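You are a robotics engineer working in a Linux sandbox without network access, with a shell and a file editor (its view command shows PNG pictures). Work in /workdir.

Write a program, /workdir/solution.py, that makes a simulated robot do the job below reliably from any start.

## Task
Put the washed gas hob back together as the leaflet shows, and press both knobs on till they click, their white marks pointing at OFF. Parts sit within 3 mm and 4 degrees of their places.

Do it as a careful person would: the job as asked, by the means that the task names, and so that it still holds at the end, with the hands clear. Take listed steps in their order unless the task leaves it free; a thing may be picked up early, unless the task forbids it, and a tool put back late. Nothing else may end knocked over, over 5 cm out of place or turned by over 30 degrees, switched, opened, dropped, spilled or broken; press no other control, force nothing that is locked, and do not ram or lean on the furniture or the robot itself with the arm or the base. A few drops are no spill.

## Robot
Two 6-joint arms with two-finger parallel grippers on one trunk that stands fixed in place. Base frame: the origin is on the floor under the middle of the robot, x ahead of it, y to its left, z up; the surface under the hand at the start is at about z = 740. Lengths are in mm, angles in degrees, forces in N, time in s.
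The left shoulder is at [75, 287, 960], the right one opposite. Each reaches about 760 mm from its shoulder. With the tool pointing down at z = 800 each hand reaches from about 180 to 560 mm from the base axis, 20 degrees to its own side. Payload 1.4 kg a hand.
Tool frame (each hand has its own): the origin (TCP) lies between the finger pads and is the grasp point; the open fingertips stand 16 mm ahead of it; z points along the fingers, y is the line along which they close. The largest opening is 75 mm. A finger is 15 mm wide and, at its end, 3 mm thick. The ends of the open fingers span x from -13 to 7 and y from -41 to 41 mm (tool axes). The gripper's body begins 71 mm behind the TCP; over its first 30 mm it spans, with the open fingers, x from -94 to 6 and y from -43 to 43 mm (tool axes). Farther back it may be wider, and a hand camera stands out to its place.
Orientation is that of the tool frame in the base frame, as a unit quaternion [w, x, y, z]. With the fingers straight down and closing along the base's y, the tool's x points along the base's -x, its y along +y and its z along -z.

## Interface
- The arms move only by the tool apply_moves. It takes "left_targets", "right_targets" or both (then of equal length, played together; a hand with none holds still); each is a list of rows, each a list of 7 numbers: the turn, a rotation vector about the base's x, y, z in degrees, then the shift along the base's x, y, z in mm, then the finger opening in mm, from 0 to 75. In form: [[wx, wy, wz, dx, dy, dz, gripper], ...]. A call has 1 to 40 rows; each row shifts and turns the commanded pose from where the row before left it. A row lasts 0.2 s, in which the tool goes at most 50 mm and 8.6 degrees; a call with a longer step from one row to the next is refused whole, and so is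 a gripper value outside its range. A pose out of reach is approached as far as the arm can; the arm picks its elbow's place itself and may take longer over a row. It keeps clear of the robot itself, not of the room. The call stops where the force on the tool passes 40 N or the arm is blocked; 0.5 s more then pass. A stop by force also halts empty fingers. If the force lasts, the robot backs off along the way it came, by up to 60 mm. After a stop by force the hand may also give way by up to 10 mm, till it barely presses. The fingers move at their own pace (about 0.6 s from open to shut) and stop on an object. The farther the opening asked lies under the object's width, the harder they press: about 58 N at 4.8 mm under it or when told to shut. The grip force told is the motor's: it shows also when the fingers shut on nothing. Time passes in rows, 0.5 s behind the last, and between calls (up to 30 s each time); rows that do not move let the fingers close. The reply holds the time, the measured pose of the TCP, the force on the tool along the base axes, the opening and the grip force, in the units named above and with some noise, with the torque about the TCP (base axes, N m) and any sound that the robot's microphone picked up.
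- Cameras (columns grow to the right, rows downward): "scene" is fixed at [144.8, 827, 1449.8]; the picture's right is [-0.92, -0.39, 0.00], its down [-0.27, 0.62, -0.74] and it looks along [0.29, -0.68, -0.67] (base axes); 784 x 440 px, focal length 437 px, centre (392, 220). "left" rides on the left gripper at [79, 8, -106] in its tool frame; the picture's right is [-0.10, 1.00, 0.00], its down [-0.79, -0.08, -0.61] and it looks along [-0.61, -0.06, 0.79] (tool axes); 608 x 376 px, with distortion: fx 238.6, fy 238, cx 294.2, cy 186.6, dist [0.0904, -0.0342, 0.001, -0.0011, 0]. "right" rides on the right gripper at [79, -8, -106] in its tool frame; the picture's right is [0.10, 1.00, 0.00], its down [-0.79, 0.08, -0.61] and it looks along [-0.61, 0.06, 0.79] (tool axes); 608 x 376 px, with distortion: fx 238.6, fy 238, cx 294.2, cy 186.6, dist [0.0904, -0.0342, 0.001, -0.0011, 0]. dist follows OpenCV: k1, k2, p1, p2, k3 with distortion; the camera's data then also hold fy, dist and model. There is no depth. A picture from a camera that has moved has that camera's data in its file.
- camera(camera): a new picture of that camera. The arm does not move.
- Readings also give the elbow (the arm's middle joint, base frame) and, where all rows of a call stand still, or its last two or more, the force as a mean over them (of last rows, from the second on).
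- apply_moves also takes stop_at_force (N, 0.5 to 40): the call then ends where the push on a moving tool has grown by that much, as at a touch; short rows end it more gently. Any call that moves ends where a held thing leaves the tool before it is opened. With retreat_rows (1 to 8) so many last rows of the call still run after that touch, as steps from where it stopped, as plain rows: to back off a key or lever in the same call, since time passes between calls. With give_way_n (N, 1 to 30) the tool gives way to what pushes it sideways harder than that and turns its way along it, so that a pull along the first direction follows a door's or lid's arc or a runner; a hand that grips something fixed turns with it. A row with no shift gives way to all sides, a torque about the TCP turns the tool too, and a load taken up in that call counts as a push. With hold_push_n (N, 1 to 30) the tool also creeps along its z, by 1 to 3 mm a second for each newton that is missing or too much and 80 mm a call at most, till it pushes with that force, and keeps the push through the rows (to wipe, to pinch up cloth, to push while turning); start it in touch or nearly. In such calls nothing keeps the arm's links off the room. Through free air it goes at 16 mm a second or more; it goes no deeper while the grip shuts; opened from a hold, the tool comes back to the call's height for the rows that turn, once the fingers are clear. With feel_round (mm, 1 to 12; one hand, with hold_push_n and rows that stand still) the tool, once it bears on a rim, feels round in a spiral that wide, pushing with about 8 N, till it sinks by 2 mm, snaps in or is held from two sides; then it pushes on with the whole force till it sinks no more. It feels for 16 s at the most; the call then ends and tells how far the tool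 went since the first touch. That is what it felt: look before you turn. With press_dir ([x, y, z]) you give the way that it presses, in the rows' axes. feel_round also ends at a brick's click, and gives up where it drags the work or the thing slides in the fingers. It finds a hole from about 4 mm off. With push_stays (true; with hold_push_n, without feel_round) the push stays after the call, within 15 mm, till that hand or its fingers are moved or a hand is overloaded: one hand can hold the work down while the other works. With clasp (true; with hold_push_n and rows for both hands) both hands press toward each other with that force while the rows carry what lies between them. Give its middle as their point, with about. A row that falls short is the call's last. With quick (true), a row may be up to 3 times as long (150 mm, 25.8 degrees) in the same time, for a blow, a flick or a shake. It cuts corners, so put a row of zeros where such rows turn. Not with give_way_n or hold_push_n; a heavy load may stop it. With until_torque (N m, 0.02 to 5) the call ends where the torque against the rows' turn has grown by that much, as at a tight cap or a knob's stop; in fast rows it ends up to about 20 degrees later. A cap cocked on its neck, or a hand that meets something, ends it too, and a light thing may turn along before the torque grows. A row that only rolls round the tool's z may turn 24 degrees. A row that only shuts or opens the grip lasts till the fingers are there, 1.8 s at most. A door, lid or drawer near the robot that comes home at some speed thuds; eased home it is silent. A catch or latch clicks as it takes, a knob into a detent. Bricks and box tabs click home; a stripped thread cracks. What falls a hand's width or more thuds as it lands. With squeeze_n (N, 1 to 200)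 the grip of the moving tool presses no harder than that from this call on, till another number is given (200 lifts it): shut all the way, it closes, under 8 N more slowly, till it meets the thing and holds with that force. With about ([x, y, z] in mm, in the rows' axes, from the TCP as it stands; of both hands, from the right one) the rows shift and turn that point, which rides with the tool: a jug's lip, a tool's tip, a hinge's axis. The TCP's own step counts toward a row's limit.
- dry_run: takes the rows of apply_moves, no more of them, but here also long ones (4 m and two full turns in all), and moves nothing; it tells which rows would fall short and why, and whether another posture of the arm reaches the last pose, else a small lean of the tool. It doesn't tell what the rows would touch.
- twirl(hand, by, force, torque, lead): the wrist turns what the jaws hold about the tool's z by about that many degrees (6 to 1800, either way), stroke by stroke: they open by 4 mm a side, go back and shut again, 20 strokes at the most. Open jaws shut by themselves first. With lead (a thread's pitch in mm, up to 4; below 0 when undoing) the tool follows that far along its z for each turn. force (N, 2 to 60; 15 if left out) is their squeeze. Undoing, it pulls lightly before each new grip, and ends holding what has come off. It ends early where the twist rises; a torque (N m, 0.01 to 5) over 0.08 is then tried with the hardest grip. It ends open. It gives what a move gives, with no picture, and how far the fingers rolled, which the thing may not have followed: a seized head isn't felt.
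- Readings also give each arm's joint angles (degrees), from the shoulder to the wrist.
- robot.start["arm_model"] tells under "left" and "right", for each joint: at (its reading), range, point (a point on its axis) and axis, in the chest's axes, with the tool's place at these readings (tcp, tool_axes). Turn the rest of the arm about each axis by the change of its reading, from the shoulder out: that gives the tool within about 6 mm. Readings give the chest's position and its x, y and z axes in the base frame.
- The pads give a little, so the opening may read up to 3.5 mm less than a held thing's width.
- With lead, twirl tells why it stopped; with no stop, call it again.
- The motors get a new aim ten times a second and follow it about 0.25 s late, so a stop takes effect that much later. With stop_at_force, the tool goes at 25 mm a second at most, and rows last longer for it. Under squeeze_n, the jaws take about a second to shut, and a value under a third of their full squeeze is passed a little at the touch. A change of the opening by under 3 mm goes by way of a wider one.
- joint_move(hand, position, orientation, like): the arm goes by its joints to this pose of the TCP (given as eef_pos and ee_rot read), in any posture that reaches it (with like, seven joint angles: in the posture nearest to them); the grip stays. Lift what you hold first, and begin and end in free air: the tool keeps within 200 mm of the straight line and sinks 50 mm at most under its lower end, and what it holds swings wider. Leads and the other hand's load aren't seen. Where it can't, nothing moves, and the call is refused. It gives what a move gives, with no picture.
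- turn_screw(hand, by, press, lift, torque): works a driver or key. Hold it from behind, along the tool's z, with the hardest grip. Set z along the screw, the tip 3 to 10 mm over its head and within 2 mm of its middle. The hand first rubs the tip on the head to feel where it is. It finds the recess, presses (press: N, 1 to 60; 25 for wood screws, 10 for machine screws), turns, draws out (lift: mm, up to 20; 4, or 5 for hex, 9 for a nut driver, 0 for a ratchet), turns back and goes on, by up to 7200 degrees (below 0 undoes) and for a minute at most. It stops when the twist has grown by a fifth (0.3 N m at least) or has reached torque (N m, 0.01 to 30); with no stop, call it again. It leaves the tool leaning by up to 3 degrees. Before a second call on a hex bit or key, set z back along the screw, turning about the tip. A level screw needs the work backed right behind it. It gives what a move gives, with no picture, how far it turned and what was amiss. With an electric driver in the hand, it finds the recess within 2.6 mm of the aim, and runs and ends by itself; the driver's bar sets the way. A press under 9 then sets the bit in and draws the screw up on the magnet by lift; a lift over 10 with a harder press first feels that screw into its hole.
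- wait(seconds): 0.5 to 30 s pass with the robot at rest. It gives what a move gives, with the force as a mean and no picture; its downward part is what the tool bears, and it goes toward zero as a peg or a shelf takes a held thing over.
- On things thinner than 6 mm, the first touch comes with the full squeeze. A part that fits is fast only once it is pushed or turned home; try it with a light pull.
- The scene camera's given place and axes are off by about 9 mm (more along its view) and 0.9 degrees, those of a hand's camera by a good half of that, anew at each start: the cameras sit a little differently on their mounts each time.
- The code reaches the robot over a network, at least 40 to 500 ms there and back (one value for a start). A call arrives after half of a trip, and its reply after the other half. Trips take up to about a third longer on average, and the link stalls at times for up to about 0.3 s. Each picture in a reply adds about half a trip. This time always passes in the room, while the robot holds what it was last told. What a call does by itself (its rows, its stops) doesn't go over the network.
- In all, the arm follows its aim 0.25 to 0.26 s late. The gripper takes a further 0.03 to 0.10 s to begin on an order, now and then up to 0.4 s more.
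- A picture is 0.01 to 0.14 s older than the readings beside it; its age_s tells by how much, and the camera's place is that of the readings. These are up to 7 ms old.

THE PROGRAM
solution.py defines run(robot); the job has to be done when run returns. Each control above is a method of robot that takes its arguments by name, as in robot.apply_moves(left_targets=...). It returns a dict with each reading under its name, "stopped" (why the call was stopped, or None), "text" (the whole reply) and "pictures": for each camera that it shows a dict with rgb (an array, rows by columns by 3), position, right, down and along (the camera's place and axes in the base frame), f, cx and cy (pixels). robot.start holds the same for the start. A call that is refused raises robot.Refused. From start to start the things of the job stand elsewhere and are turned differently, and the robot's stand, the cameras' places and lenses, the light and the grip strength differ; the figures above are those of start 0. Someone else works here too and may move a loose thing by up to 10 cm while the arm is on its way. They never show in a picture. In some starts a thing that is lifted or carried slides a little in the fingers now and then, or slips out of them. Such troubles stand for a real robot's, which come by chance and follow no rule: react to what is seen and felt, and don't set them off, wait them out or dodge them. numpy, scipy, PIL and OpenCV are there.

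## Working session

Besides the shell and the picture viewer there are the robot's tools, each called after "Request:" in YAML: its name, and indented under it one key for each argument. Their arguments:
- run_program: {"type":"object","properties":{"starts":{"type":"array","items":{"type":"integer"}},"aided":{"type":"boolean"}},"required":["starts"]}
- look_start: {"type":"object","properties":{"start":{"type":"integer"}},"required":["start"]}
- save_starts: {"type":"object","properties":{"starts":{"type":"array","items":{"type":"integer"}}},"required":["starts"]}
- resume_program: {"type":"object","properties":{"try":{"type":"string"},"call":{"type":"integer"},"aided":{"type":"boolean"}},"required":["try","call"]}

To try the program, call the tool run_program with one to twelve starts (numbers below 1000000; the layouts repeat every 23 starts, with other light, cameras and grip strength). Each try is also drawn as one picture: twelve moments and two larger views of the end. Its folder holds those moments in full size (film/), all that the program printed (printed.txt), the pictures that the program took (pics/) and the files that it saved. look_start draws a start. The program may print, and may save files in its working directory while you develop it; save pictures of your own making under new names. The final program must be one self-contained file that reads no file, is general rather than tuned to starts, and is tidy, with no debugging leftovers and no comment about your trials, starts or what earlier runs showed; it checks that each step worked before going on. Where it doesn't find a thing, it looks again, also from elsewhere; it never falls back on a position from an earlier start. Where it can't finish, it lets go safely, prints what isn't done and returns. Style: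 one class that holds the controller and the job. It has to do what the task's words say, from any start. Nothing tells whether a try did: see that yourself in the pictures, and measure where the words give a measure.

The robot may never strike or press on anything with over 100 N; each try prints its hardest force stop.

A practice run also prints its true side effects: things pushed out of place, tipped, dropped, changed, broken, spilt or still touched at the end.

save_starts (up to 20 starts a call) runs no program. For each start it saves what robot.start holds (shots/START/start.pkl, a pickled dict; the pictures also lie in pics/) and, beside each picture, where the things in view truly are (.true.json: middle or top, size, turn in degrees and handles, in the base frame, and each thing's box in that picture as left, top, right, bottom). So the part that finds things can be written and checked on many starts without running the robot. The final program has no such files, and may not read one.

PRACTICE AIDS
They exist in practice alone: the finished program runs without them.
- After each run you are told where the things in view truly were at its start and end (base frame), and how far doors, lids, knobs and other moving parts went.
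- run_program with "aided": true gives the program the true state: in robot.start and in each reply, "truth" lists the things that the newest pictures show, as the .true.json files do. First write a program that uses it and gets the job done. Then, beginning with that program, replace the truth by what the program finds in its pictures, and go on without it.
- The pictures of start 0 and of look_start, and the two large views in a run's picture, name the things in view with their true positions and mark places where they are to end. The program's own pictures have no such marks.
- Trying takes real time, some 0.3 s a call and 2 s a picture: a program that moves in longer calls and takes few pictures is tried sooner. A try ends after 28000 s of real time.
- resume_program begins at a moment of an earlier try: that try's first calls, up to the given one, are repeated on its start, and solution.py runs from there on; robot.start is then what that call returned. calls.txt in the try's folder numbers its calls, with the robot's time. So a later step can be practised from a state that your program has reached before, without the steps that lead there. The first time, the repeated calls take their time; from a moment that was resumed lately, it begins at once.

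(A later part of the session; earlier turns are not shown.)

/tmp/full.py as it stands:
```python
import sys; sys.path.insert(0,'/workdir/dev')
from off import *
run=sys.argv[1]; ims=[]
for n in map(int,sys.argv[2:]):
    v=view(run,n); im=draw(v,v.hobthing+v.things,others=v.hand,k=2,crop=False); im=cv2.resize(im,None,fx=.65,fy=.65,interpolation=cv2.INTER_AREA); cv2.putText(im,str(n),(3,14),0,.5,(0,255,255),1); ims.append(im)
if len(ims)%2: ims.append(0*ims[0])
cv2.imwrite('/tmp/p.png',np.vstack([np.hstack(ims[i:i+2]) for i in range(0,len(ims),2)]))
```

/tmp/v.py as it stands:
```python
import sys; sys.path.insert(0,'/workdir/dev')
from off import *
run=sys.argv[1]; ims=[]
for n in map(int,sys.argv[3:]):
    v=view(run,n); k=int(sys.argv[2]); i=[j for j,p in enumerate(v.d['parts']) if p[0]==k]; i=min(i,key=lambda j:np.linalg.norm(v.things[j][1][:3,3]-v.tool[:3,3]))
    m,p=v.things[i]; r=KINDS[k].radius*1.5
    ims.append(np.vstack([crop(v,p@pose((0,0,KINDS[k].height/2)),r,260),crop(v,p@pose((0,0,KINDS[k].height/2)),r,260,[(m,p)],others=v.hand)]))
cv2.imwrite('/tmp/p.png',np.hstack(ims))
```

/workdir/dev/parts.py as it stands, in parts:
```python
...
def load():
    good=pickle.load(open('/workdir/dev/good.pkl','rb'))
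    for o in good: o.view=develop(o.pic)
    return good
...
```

```bash
cd /workdir; dev/lg 026_start0 296 314; echo; dev/lg 026_start17 121 170 "cross|trim" | grep -v " look " | cut -c1-118 | head -70
```

```text
296 REPLY ['heard: snap']
296 PRESSED True [-1.42, -0.62, 11.35]
298 fingers 47 46.8 moved [0.1 -0.1 0.]
299 drive [-0. 0.3 49.9] err [-3.1 0.4 -2.9] bias [0.1 -0.2 0.1 -0.2 0. 0.]
300 look 120 left hob 0.86 253 innov [0 0.1 0 | 0 0 0.0]
300 examine hob knob q 0.80 share 0.80 n 109 [0 -0.2 -0.2 | 0.1 0.1 -0.2]
300 examine hob knob q 0.89 share 0.89 n 110 [-0.4 0.4 -1.4 | -0.2 0.4 -1.1]
300 examine hob knob q 0.88 share 0.88 n 110 [-0.3 0.5 -1.4 | -0.2 0.4 -1.1]
300 examine hob knob q 0.87 share 0.87 n 109 [-0.3 0.4 -1.5 | -0.3 0.3 -1.2]
300 SEATED hob knob True [0 -0.2 -0.2 | 0.1 0.1 -0.2]
300 INSTALL hob knob 1 real 593 cpu 92
300 PLAN hob knob right grip (0, 0, 0) tilt 11 az -30 -> 81 cost 1.5 final [410.5 1.8 800.] 0.3s
301 cross left [220. 428. 1020.] err [0.6 0.2 0.3]
302 cross right [350.3 -244.5 814.7] err [8.7 -1.7 4.2]
303 look 121 right hob 0.63 39 innov [-0.1 -0.1 -0.6 | 0 0 0.0]
303 examine hob knob q 0.60 share 0.60 n 88 [-1.1 1.0 -0.9 | 0.3 -0.2 3.0]
304 drive [-7.7 -1.3 -23.7] err [7.8 2.4 4.] bias [-0. -0.4 0.2 -0.9 -0.4 0.1]
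305 drive [-8.5 0.9 -39.] err [3.5 -2.1 1.4] bias [0. -0.3 0.2 -0.7 -0.3 0.1]
306 look 122 right hob 0.57 23 innov [0.1 0.1 0 | 0 0 -0.0]
306 examine hob knob q 0.62 share 0.62 n 77 [-0.3 -0.2 -0.1 | 0 -0.1 -0.5]
307 drive [-2.7 0.5 -1.6] err [3.3 -2.2 1.2] bias [0. -0.2 0.1 -0.4 -0.3 0.1]
308 look 123 right hob 0.55 17 innov [0 0 0 | 0 0 -0.0]
308 examine hob knob q 0.63 share 0.63 n 78 [0 0.3 0.2 | 0 -0.1 0.4]
308 trim [-3.4 1.9] None
309 drive [-3.2 1.3 0.1] err [1. 0. -0.3] bias [0. -0.2 0.1 -0.3 -0.1 0.1]
310 look 124 right hob 0.45 15 innov [0 0 0 | 0 0 -0.0]
310 examine hob knob q 0.59 share 0.59 n 73 [0.1 -0.3 -0.1 | -0.1 -0.1 -0.3]
310 examine hob knob q 0.87 share 0.87 n 109 [0.8 -0.2 -0.3 | 0.1 -0.1 0.5]
313 drive [-9.3 -19.2 -0.1] err [1.3 -1.9 1.3] bias [-0.1 0. -0.1 0. -0.1 0.1]
314 look 125 right hob 0.00 0 innov [0 0 0 | 0 0 -0.0]
314 examine hob knob q 0.00 share 0.13 n 12 [0.1 0 -0.2 | 0 0 -0.3]
314 examine hob knob q 0.73 share 0.73 n 92 [1.0 0.3 0 | 0 0.1 1.0]

121 examine large burner crown q 0.57 share 0.57 n 88 [0.3 0.6 0.8 | 0.1 0 0.0]
121 examine large burner crown q 0.57 share 0.57 n 91 [0.2 0.7 1.1 | 0.9 0.1 -0.0]
121 SEATED large burner crown True [0.3 0.6 0.8 | 0.1 0 0.0]
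121 INSTALL small burner crown 0 real 278 cpu 64
121 PLAN small burner crown left grip (0, 0, 0) tilt -26 az 40 -> 66 cost 8.3 final [441.9 10.7 802.] 1.3s
123 examine small burner crown q 0.82 share 0.82 n 80 [-0.6 -1.0 0 | 0 0 0.0]
124 drive [-2.2 -2.1 -19.5] err [0.8 -1.3 0.5] bias [0. 0.1 -0.1 -0. 0. -0.2]
125 drive [-0.6 0.4 -19.6] err [-0.5 -0.5 0.] bias [0. 0. -0.1 -0. 0. -0.2]
126 examine small burner crown q 0.78 share 0.78 n 78 [0 0.6 0.4 | 0 0 -0.0]
127 fingers 0 42.2 moved [0.2 0. -0.1]
128 drive [0.2 0.2 25.] err [0.1 -0.9 -1.6] bias [0. -0.1 -0.1 0.1 0. -0.2]
129 load q 0.92 0.00 [0.2 0.1 -0.1 | 0 0.3 0.0] 
129 PUT small burner crown True
132 load q 0.47 0.67 SLID [0.4 0.3 1.3 | -1.0 0.4 0.0] off [0.8 0.6 35.7 | -1.3 -0.5 -0.2]
133 drive [1.4 -2.7 -19.5] err [1. 0.7 0.4] bias [0. 0.1 -0.2 0.4 -0. -0.2]
134 load q 0.68 0.68 [0.1 0 0.1 | 0.1 0 -0.0] off [2.9 -1.8 16.7 | -0.7 -0.9 0.1]
135 drive [-1.2 -0.9 0.6] err [-0.4 0.8 0.3] bias [0. 0.1 -0.2 0.3 -0.1 -0.2]
136 load q 0.60 0.66 [-0.1 0 0 | -0.1 0 -0.0] off [0.7 -1.9 17.1 | -1.0 -0.5 0.1]
137 drive [0.5 -0.4 -0.3] err [0.7 0.3 0.4] bias [0. 0.1 -0.2 0.3 0. -0.2]
138 load q 0.75 0.00 [-0.3 0 0 | 0 0.1 0.0] off [1.5 -1.9 17.0 | -1.0 -0.7 0.0]
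139 press [-2.5 1.5 -23.] err [1.1 -1.3 7.5] bias [0. 0.1 -0.2 0.3 0. -0.2] F [1.1 1.1 3.9]
140 press [-0.3 -0.4 -7.5] err [-0.2 -0.2 7.3] bias [0. 0.1 -0.2 0.3 0. -0.2] F [-2. 1.9 3.8]
141 load q 0.60 0.76 SLID [-1.0 -0.5 2.9 | -1.5 0.5 0.0] off [-1.1 -1.3 5.3 | -1.9 1.0 0.0]
142 drive [1. 2.4 22.8] err [-2.6 0.7 -4.6] bias [-0. -0.1 -0.2 0.1 -0. -0.2]
143 load q 0.77 0.00 [0 0.3 0 | 0.1 0.1 0.0] off [-0.5 3.1 21.8 | 0.9 0.6 -0.2]
144 drive [3.9 -1.9 -5.7] err [-0. -0.1 -3.4] bias [-0. -0.1 0.1 0. -0. -0.2]
145 load q 0.53 0.61 [0.1 0.1 0 | 0 0 0.0] off [1.8 -0.9 13.1 | -0.5 -0.5 -0.2]
146 press [-2.2 0.5 -19.] err [0.6 -1.7 10.5] bias [-0. -0.1 0.1 0. -0. -0.2] F [1.6 0.2 4.4]
147 load q 0.63 0.00 [0 0 0 | 0 0.2 0.0] off [-0.5 -1.0 5.8 | -0.9 0.5 -0.3]
148 drive [-0.5 1.7 21.8] err [-1.1 1.4 -4.7] bias [-0. -0.3 -0. 0. -0. -0.2]
149 load q 0.74 0.00 [0 0.3 -0.1 | 0.1 0.1 0.0] off [0.5 2.7 21.6 | 0.7 0.4 0.2]
150 drive [2.6 -1.6 -5.6] err [2. -0.4 1.5] bias [-0. -0.3 0.1 -0. -0. -0.2]
151 load q 0.67 0.00 [0 0.1 0 | -0.1 0.1 0.0] off [3.5 -1.8 18.2 | -1.1 -0.8 0.2]
152 drive [-0.8 0.4 0.1] err [-0.3 0.3 1.] bias [-0. -0.3 0.1 -0.1 -0. -0.2]
153 load q 0.63 0.00 [0 0.1 0 | 0 0 0.0] off [2.5 -0.9 19.1 | -0.9 -0.6 0.0]
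154 press [-2.9 1.9 -24.6] err [1.3 -3. 10.8] bias [-0. -0.3 0.1 -0.1 -0. -0.2] F [0.7 0.6 3.4]
155 load q 0.61 0.00 [0 0 0 | -0.1 0.1 -0.0] off [-0.4 -1.2 5.9 | -0.7 0.7 -0.1]
156 drive [-0.6 2.8 22.1] err [-0.8 1.8 -2.3] bias [-0. -0.3 -0.1 -0. 0. -0.2]
157 load q 0.71 0.00 [-0.1 0.2 0 | 0.1 0.1 0.0] off [0.1 3.3 24.3 | 0.2 0.2 -0.1]
158 drive [3.5 -0.9 -8.8] err [0.6 -0.9 -0.2] bias [-0. -0.3 -0.1 0.1 0. -0.2]
159 load q 0.69 0.00 [0 0.2 0 | 0 0 -0.0] off [2.9 -0.4 16.3 | -0.9 -0.8 -0.1]
160 press [-2. 1.9 -21.8] err [-0.1 -3. 10.7] bias [-0. -0.3 -0.1 0.1 0. -0.2] F [-0.2 0.4 3.8]
161 load q 0.54 0.68 SLID [-0.6 -0.3 1.9 | 0.9 -2.4 0.0] off [-0.9 -1.0 7.9 | 0 -2.2 -0.2]
162 drive [0.6 3.7 20.] err [-0.1 1.9 1.8] bias [-0. -0.3 -0.2 0.1 -0.1 -0.1]
163 load q 0.44 0.77 SLID [0.2 0.4 -1.3 | -2.1 2.2 -0.0] off [2.1 3.8 26.7 | -2.2 1.8 -0.3]
164 drive [2.6 -1.9 -11.] err [0.8 -2.2 1.8] bias [-0.1 -0.3 -0.1 0.1 0. 0.]
165 load q 0.75 0.00 [0.1 -0.1 -0.1 | 0.1 0 -0.0] off [5.3 0.2 18.4 | -1.0 -0.8 -0.1]
166 drive [-1.6 -1. 1.] err [0.4 0.3 0.2] bias [-0.1 -0.3 -0.1 0.2 0. 0.]
167 load q 0.66 0.00 [0.2 -0.2 -0.1 | 0.1 0 -0.0] off [4.2 -0.4 19.2 | -1.3 -0.4 -0.1]
168 press [-3.5 1.3 -24.9] err [2.9 -2.7 17.6] bias [-0.1 -0.3 -0.1 0.2 0. 0.] F [-1.9 1.9 5.7]
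169 load q 0.60 0.61 [0.1 -0.2 -0.1 | 0.1 0.1 0.0] off [2.6 -0.9 13.3 | -1.3 0.5 0.1]
170 drive [-2.7 3.2 14.4] err [-2.2 -0.4 -1.3] bias [-0.1 -0.4 0. 0. -0.1 0.]
170 TROUBLE the small burner crown does not go down into its place
170 RECOVER left small burner crown 42.2
```

```bash
cd /workdir; python3 /tmp/full.py 026_start0 121 122 124 125 126 127; python3 - <<'E'
import pickle,numpy as np
np.set_printoptions(precision=1,suppress=True)
for n in range(121,128):
    d=pickle.load(open(f'runs/026_start0/v/{n:03d}.pkl','rb')); T=d['truth']; T=T['things'] if isinstance(T,dict) else T
    print(n,np.degrees(d['q']),[(t['centre'],t['yaw']) for t in T if 'hob knob'==t['name'] and t['centre'][2]<790])
E
```

```text
121 [  8.6  16.9 124.   31.4  -6.1 -39. ] [([344.0, -245.0, 755.0], -16.0)]
122 [  8.7  26.  128.1  18.8  -5.4 -36.3] [([344.0, -245.0, 755.0], -16.0)]
123 [  8.5  26.2 127.9  19.1  -5.6 -36.5] [([344.0, -245.0, 755.0], -16.0)]
124 [  8.6  26.2 128.   19.4  -5.  -36.6] [([344.0, -245.0, 755.0], -16.0)]
125 [ 10.5  27.1 126.3  37.6   7.8 115.3] [([336.0, -244.0, 755.0], -4.0)]
126 [ 10.1  24.4 131.   17.2  -3.  -23.4] [([338.0, -243.0, 755.0], -12.0)]
127 [ 11.8  16.9 125.3  34.2  10.3  54.8] [([313.0, -223.0, 755.0], -16.0)]
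```

View /tmp/p.png

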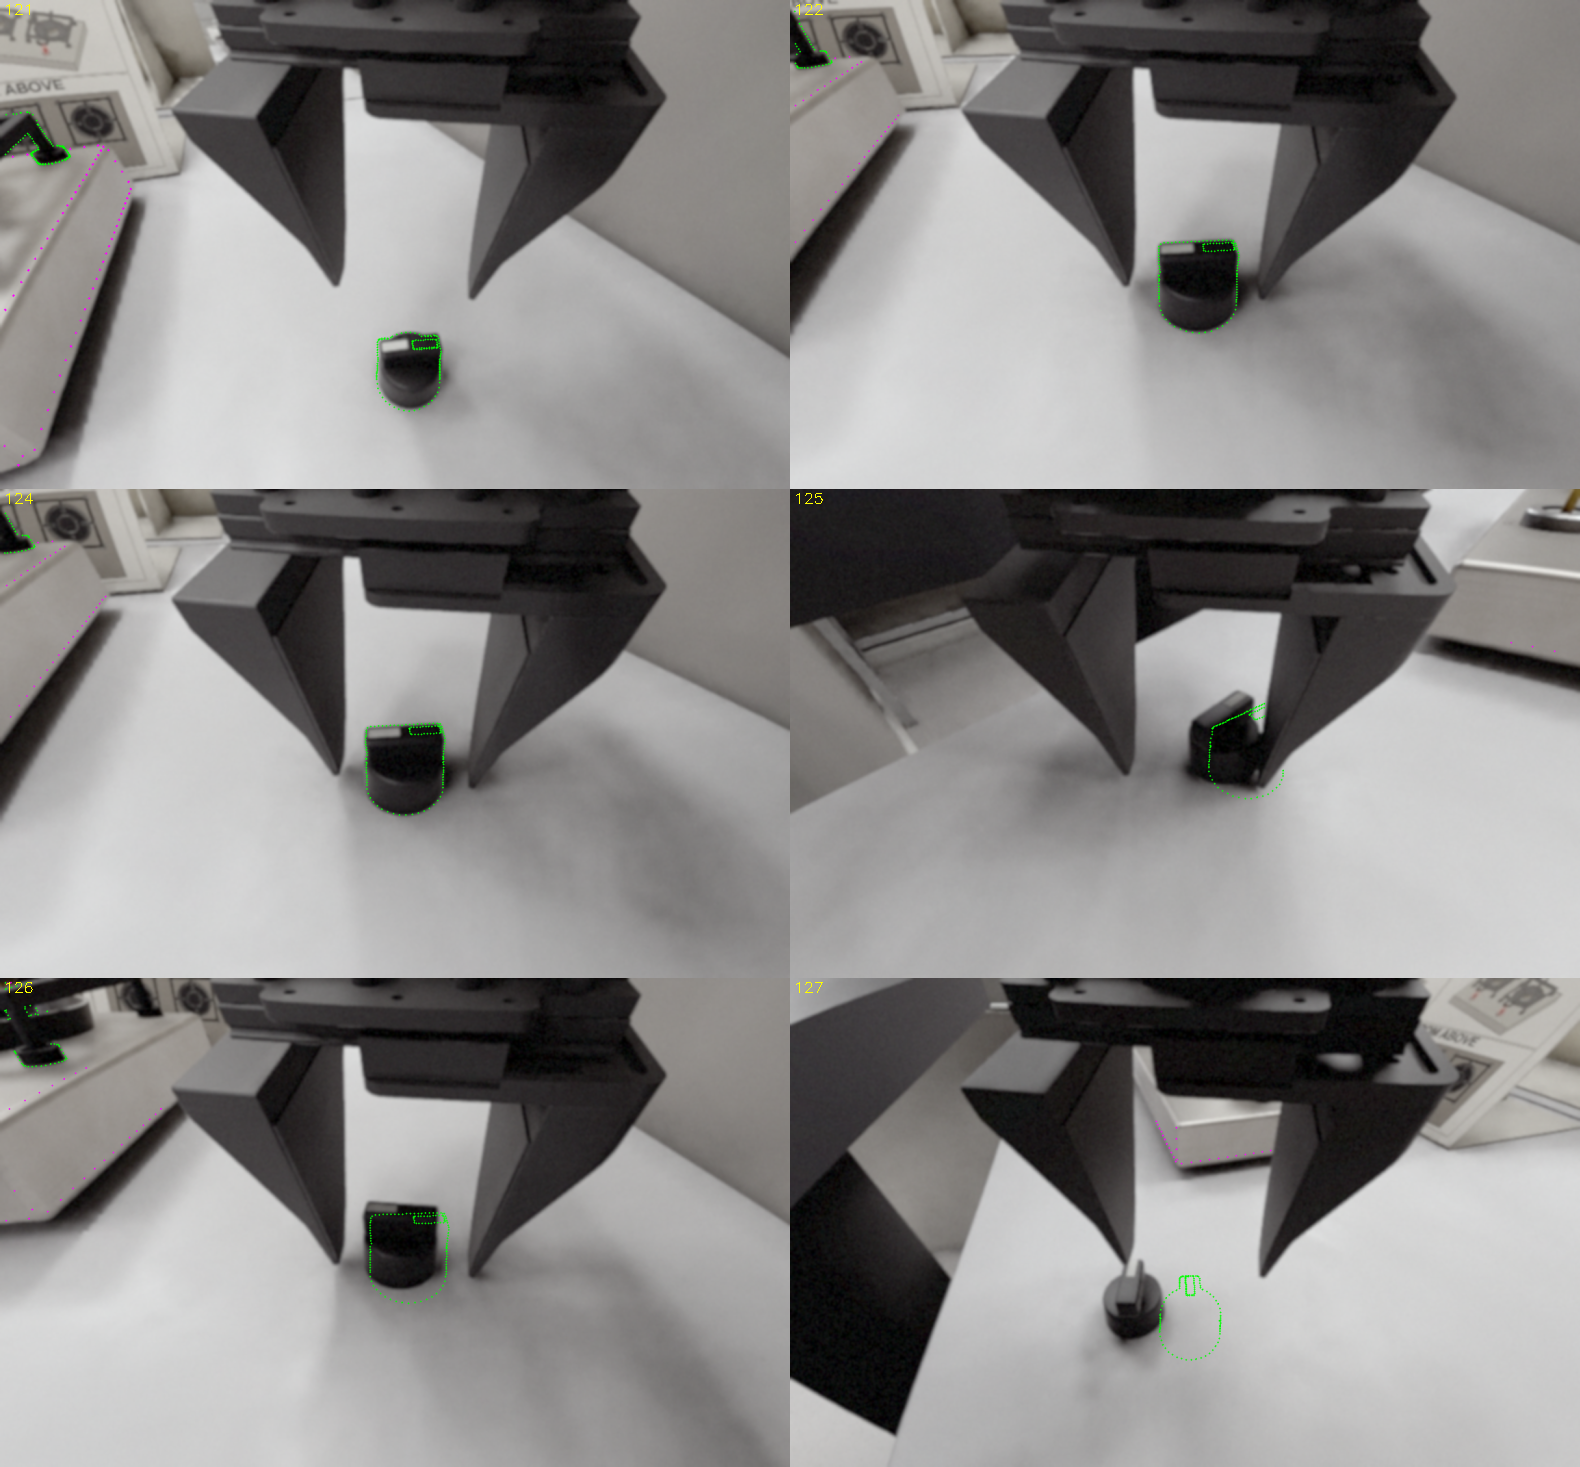

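```bash
cd /workdir; dev/lg 026_start17 126 147 | grep " look " | cut -c1-40 | tr '\n' ';'; python3 /tmp/v.py 026_start17 2 49 50 51 54 55 58
```

```text
126 look 49 left hob 0.80 37 innov [-0.1;129 look 50 left hob 0.73 56 innov [0.2 ;132 look 51 left hob 0.85 457 innov [-0.;134 look 52 left hob 0.81 399 innov [-0.;136 look 53 left hob 0.83 403 innov [0.3;138 look 54 left hob 0.83 404 innov [-0.;141 look 55 left hob 0.89 376 innov [-0.;143 look 56 left hob 0.78 405 innov [-0.;145 look 57 left hob 0.87 423 innov [0.6;147 look 58 left hob 0.87 379 innov [0 0;
```

View /tmp/p.png

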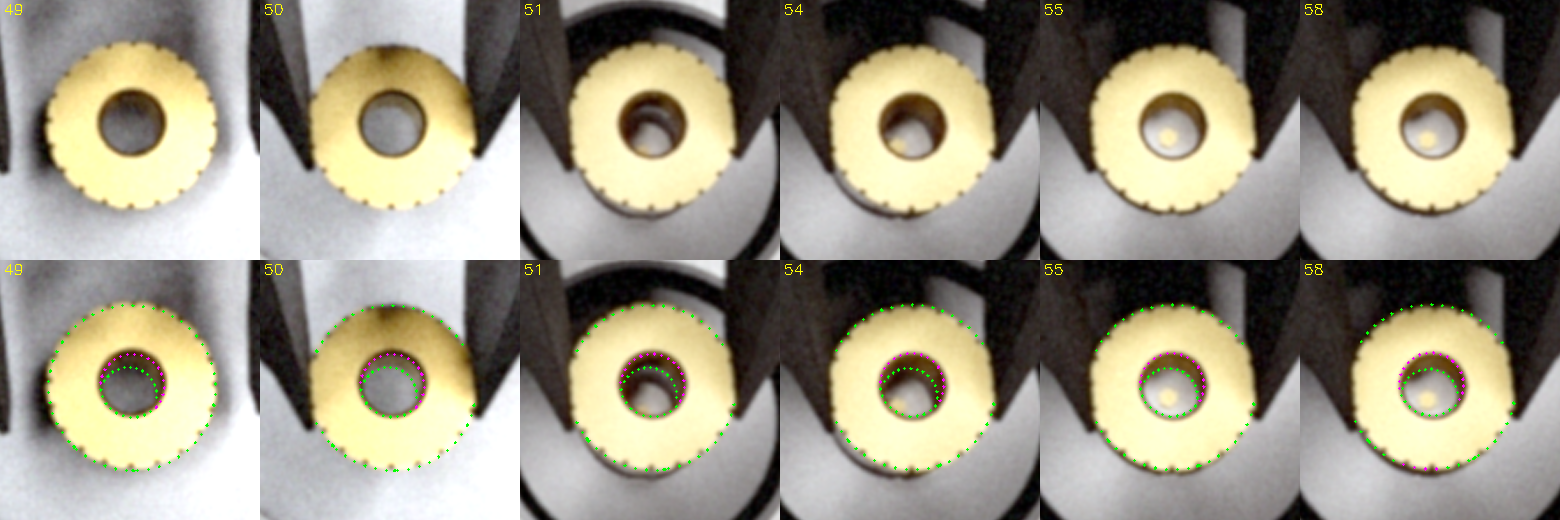

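```bash
cd /workdir; ls dev; wc -l dev/*.py; cat solution.py | head -30
```

```text
__pycache__
arm.py
build.py
debug.py
ed.py
fitfinger.py
fitfinger2.py
fithob.py
fithob2.py
fitknob.py
geo.py
good.pkl
hobP.pkl
job.py
kin.py
kincal.py
kincal2.py
lg
models.py
mont.py
off.py
parts.py
partsP.pkl
plans.py
solution_v1.py
solution_v2.py
usedev.sh
util.py
   130 dev/arm.py
    11 dev/build.py
   100 dev/debug.py
     7 dev/ed.py
    36 dev/fitfinger.py
    11 dev/fitfinger2.py
    56 dev/fithob.py
    11 dev/fithob2.py
    32 dev/fitknob.py
   363 dev/geo.py
   715 dev/job.py
    30 dev/kin.py
    49 dev/kincal.py
    36 dev/kincal2.py
   105 dev/models.py
    16 dev/mont.py
    24 dev/off.py
    40 dev/parts.py
    36 dev/plans.py
  1277 dev/solution_v1.py
  1321 dev/solution_v2.py
    53 dev/util.py
  4459 total
import sys; sys.path.insert(0,'/workdir/dev'); import debug
def run(robot): debug.run(robot,stop=None)
```

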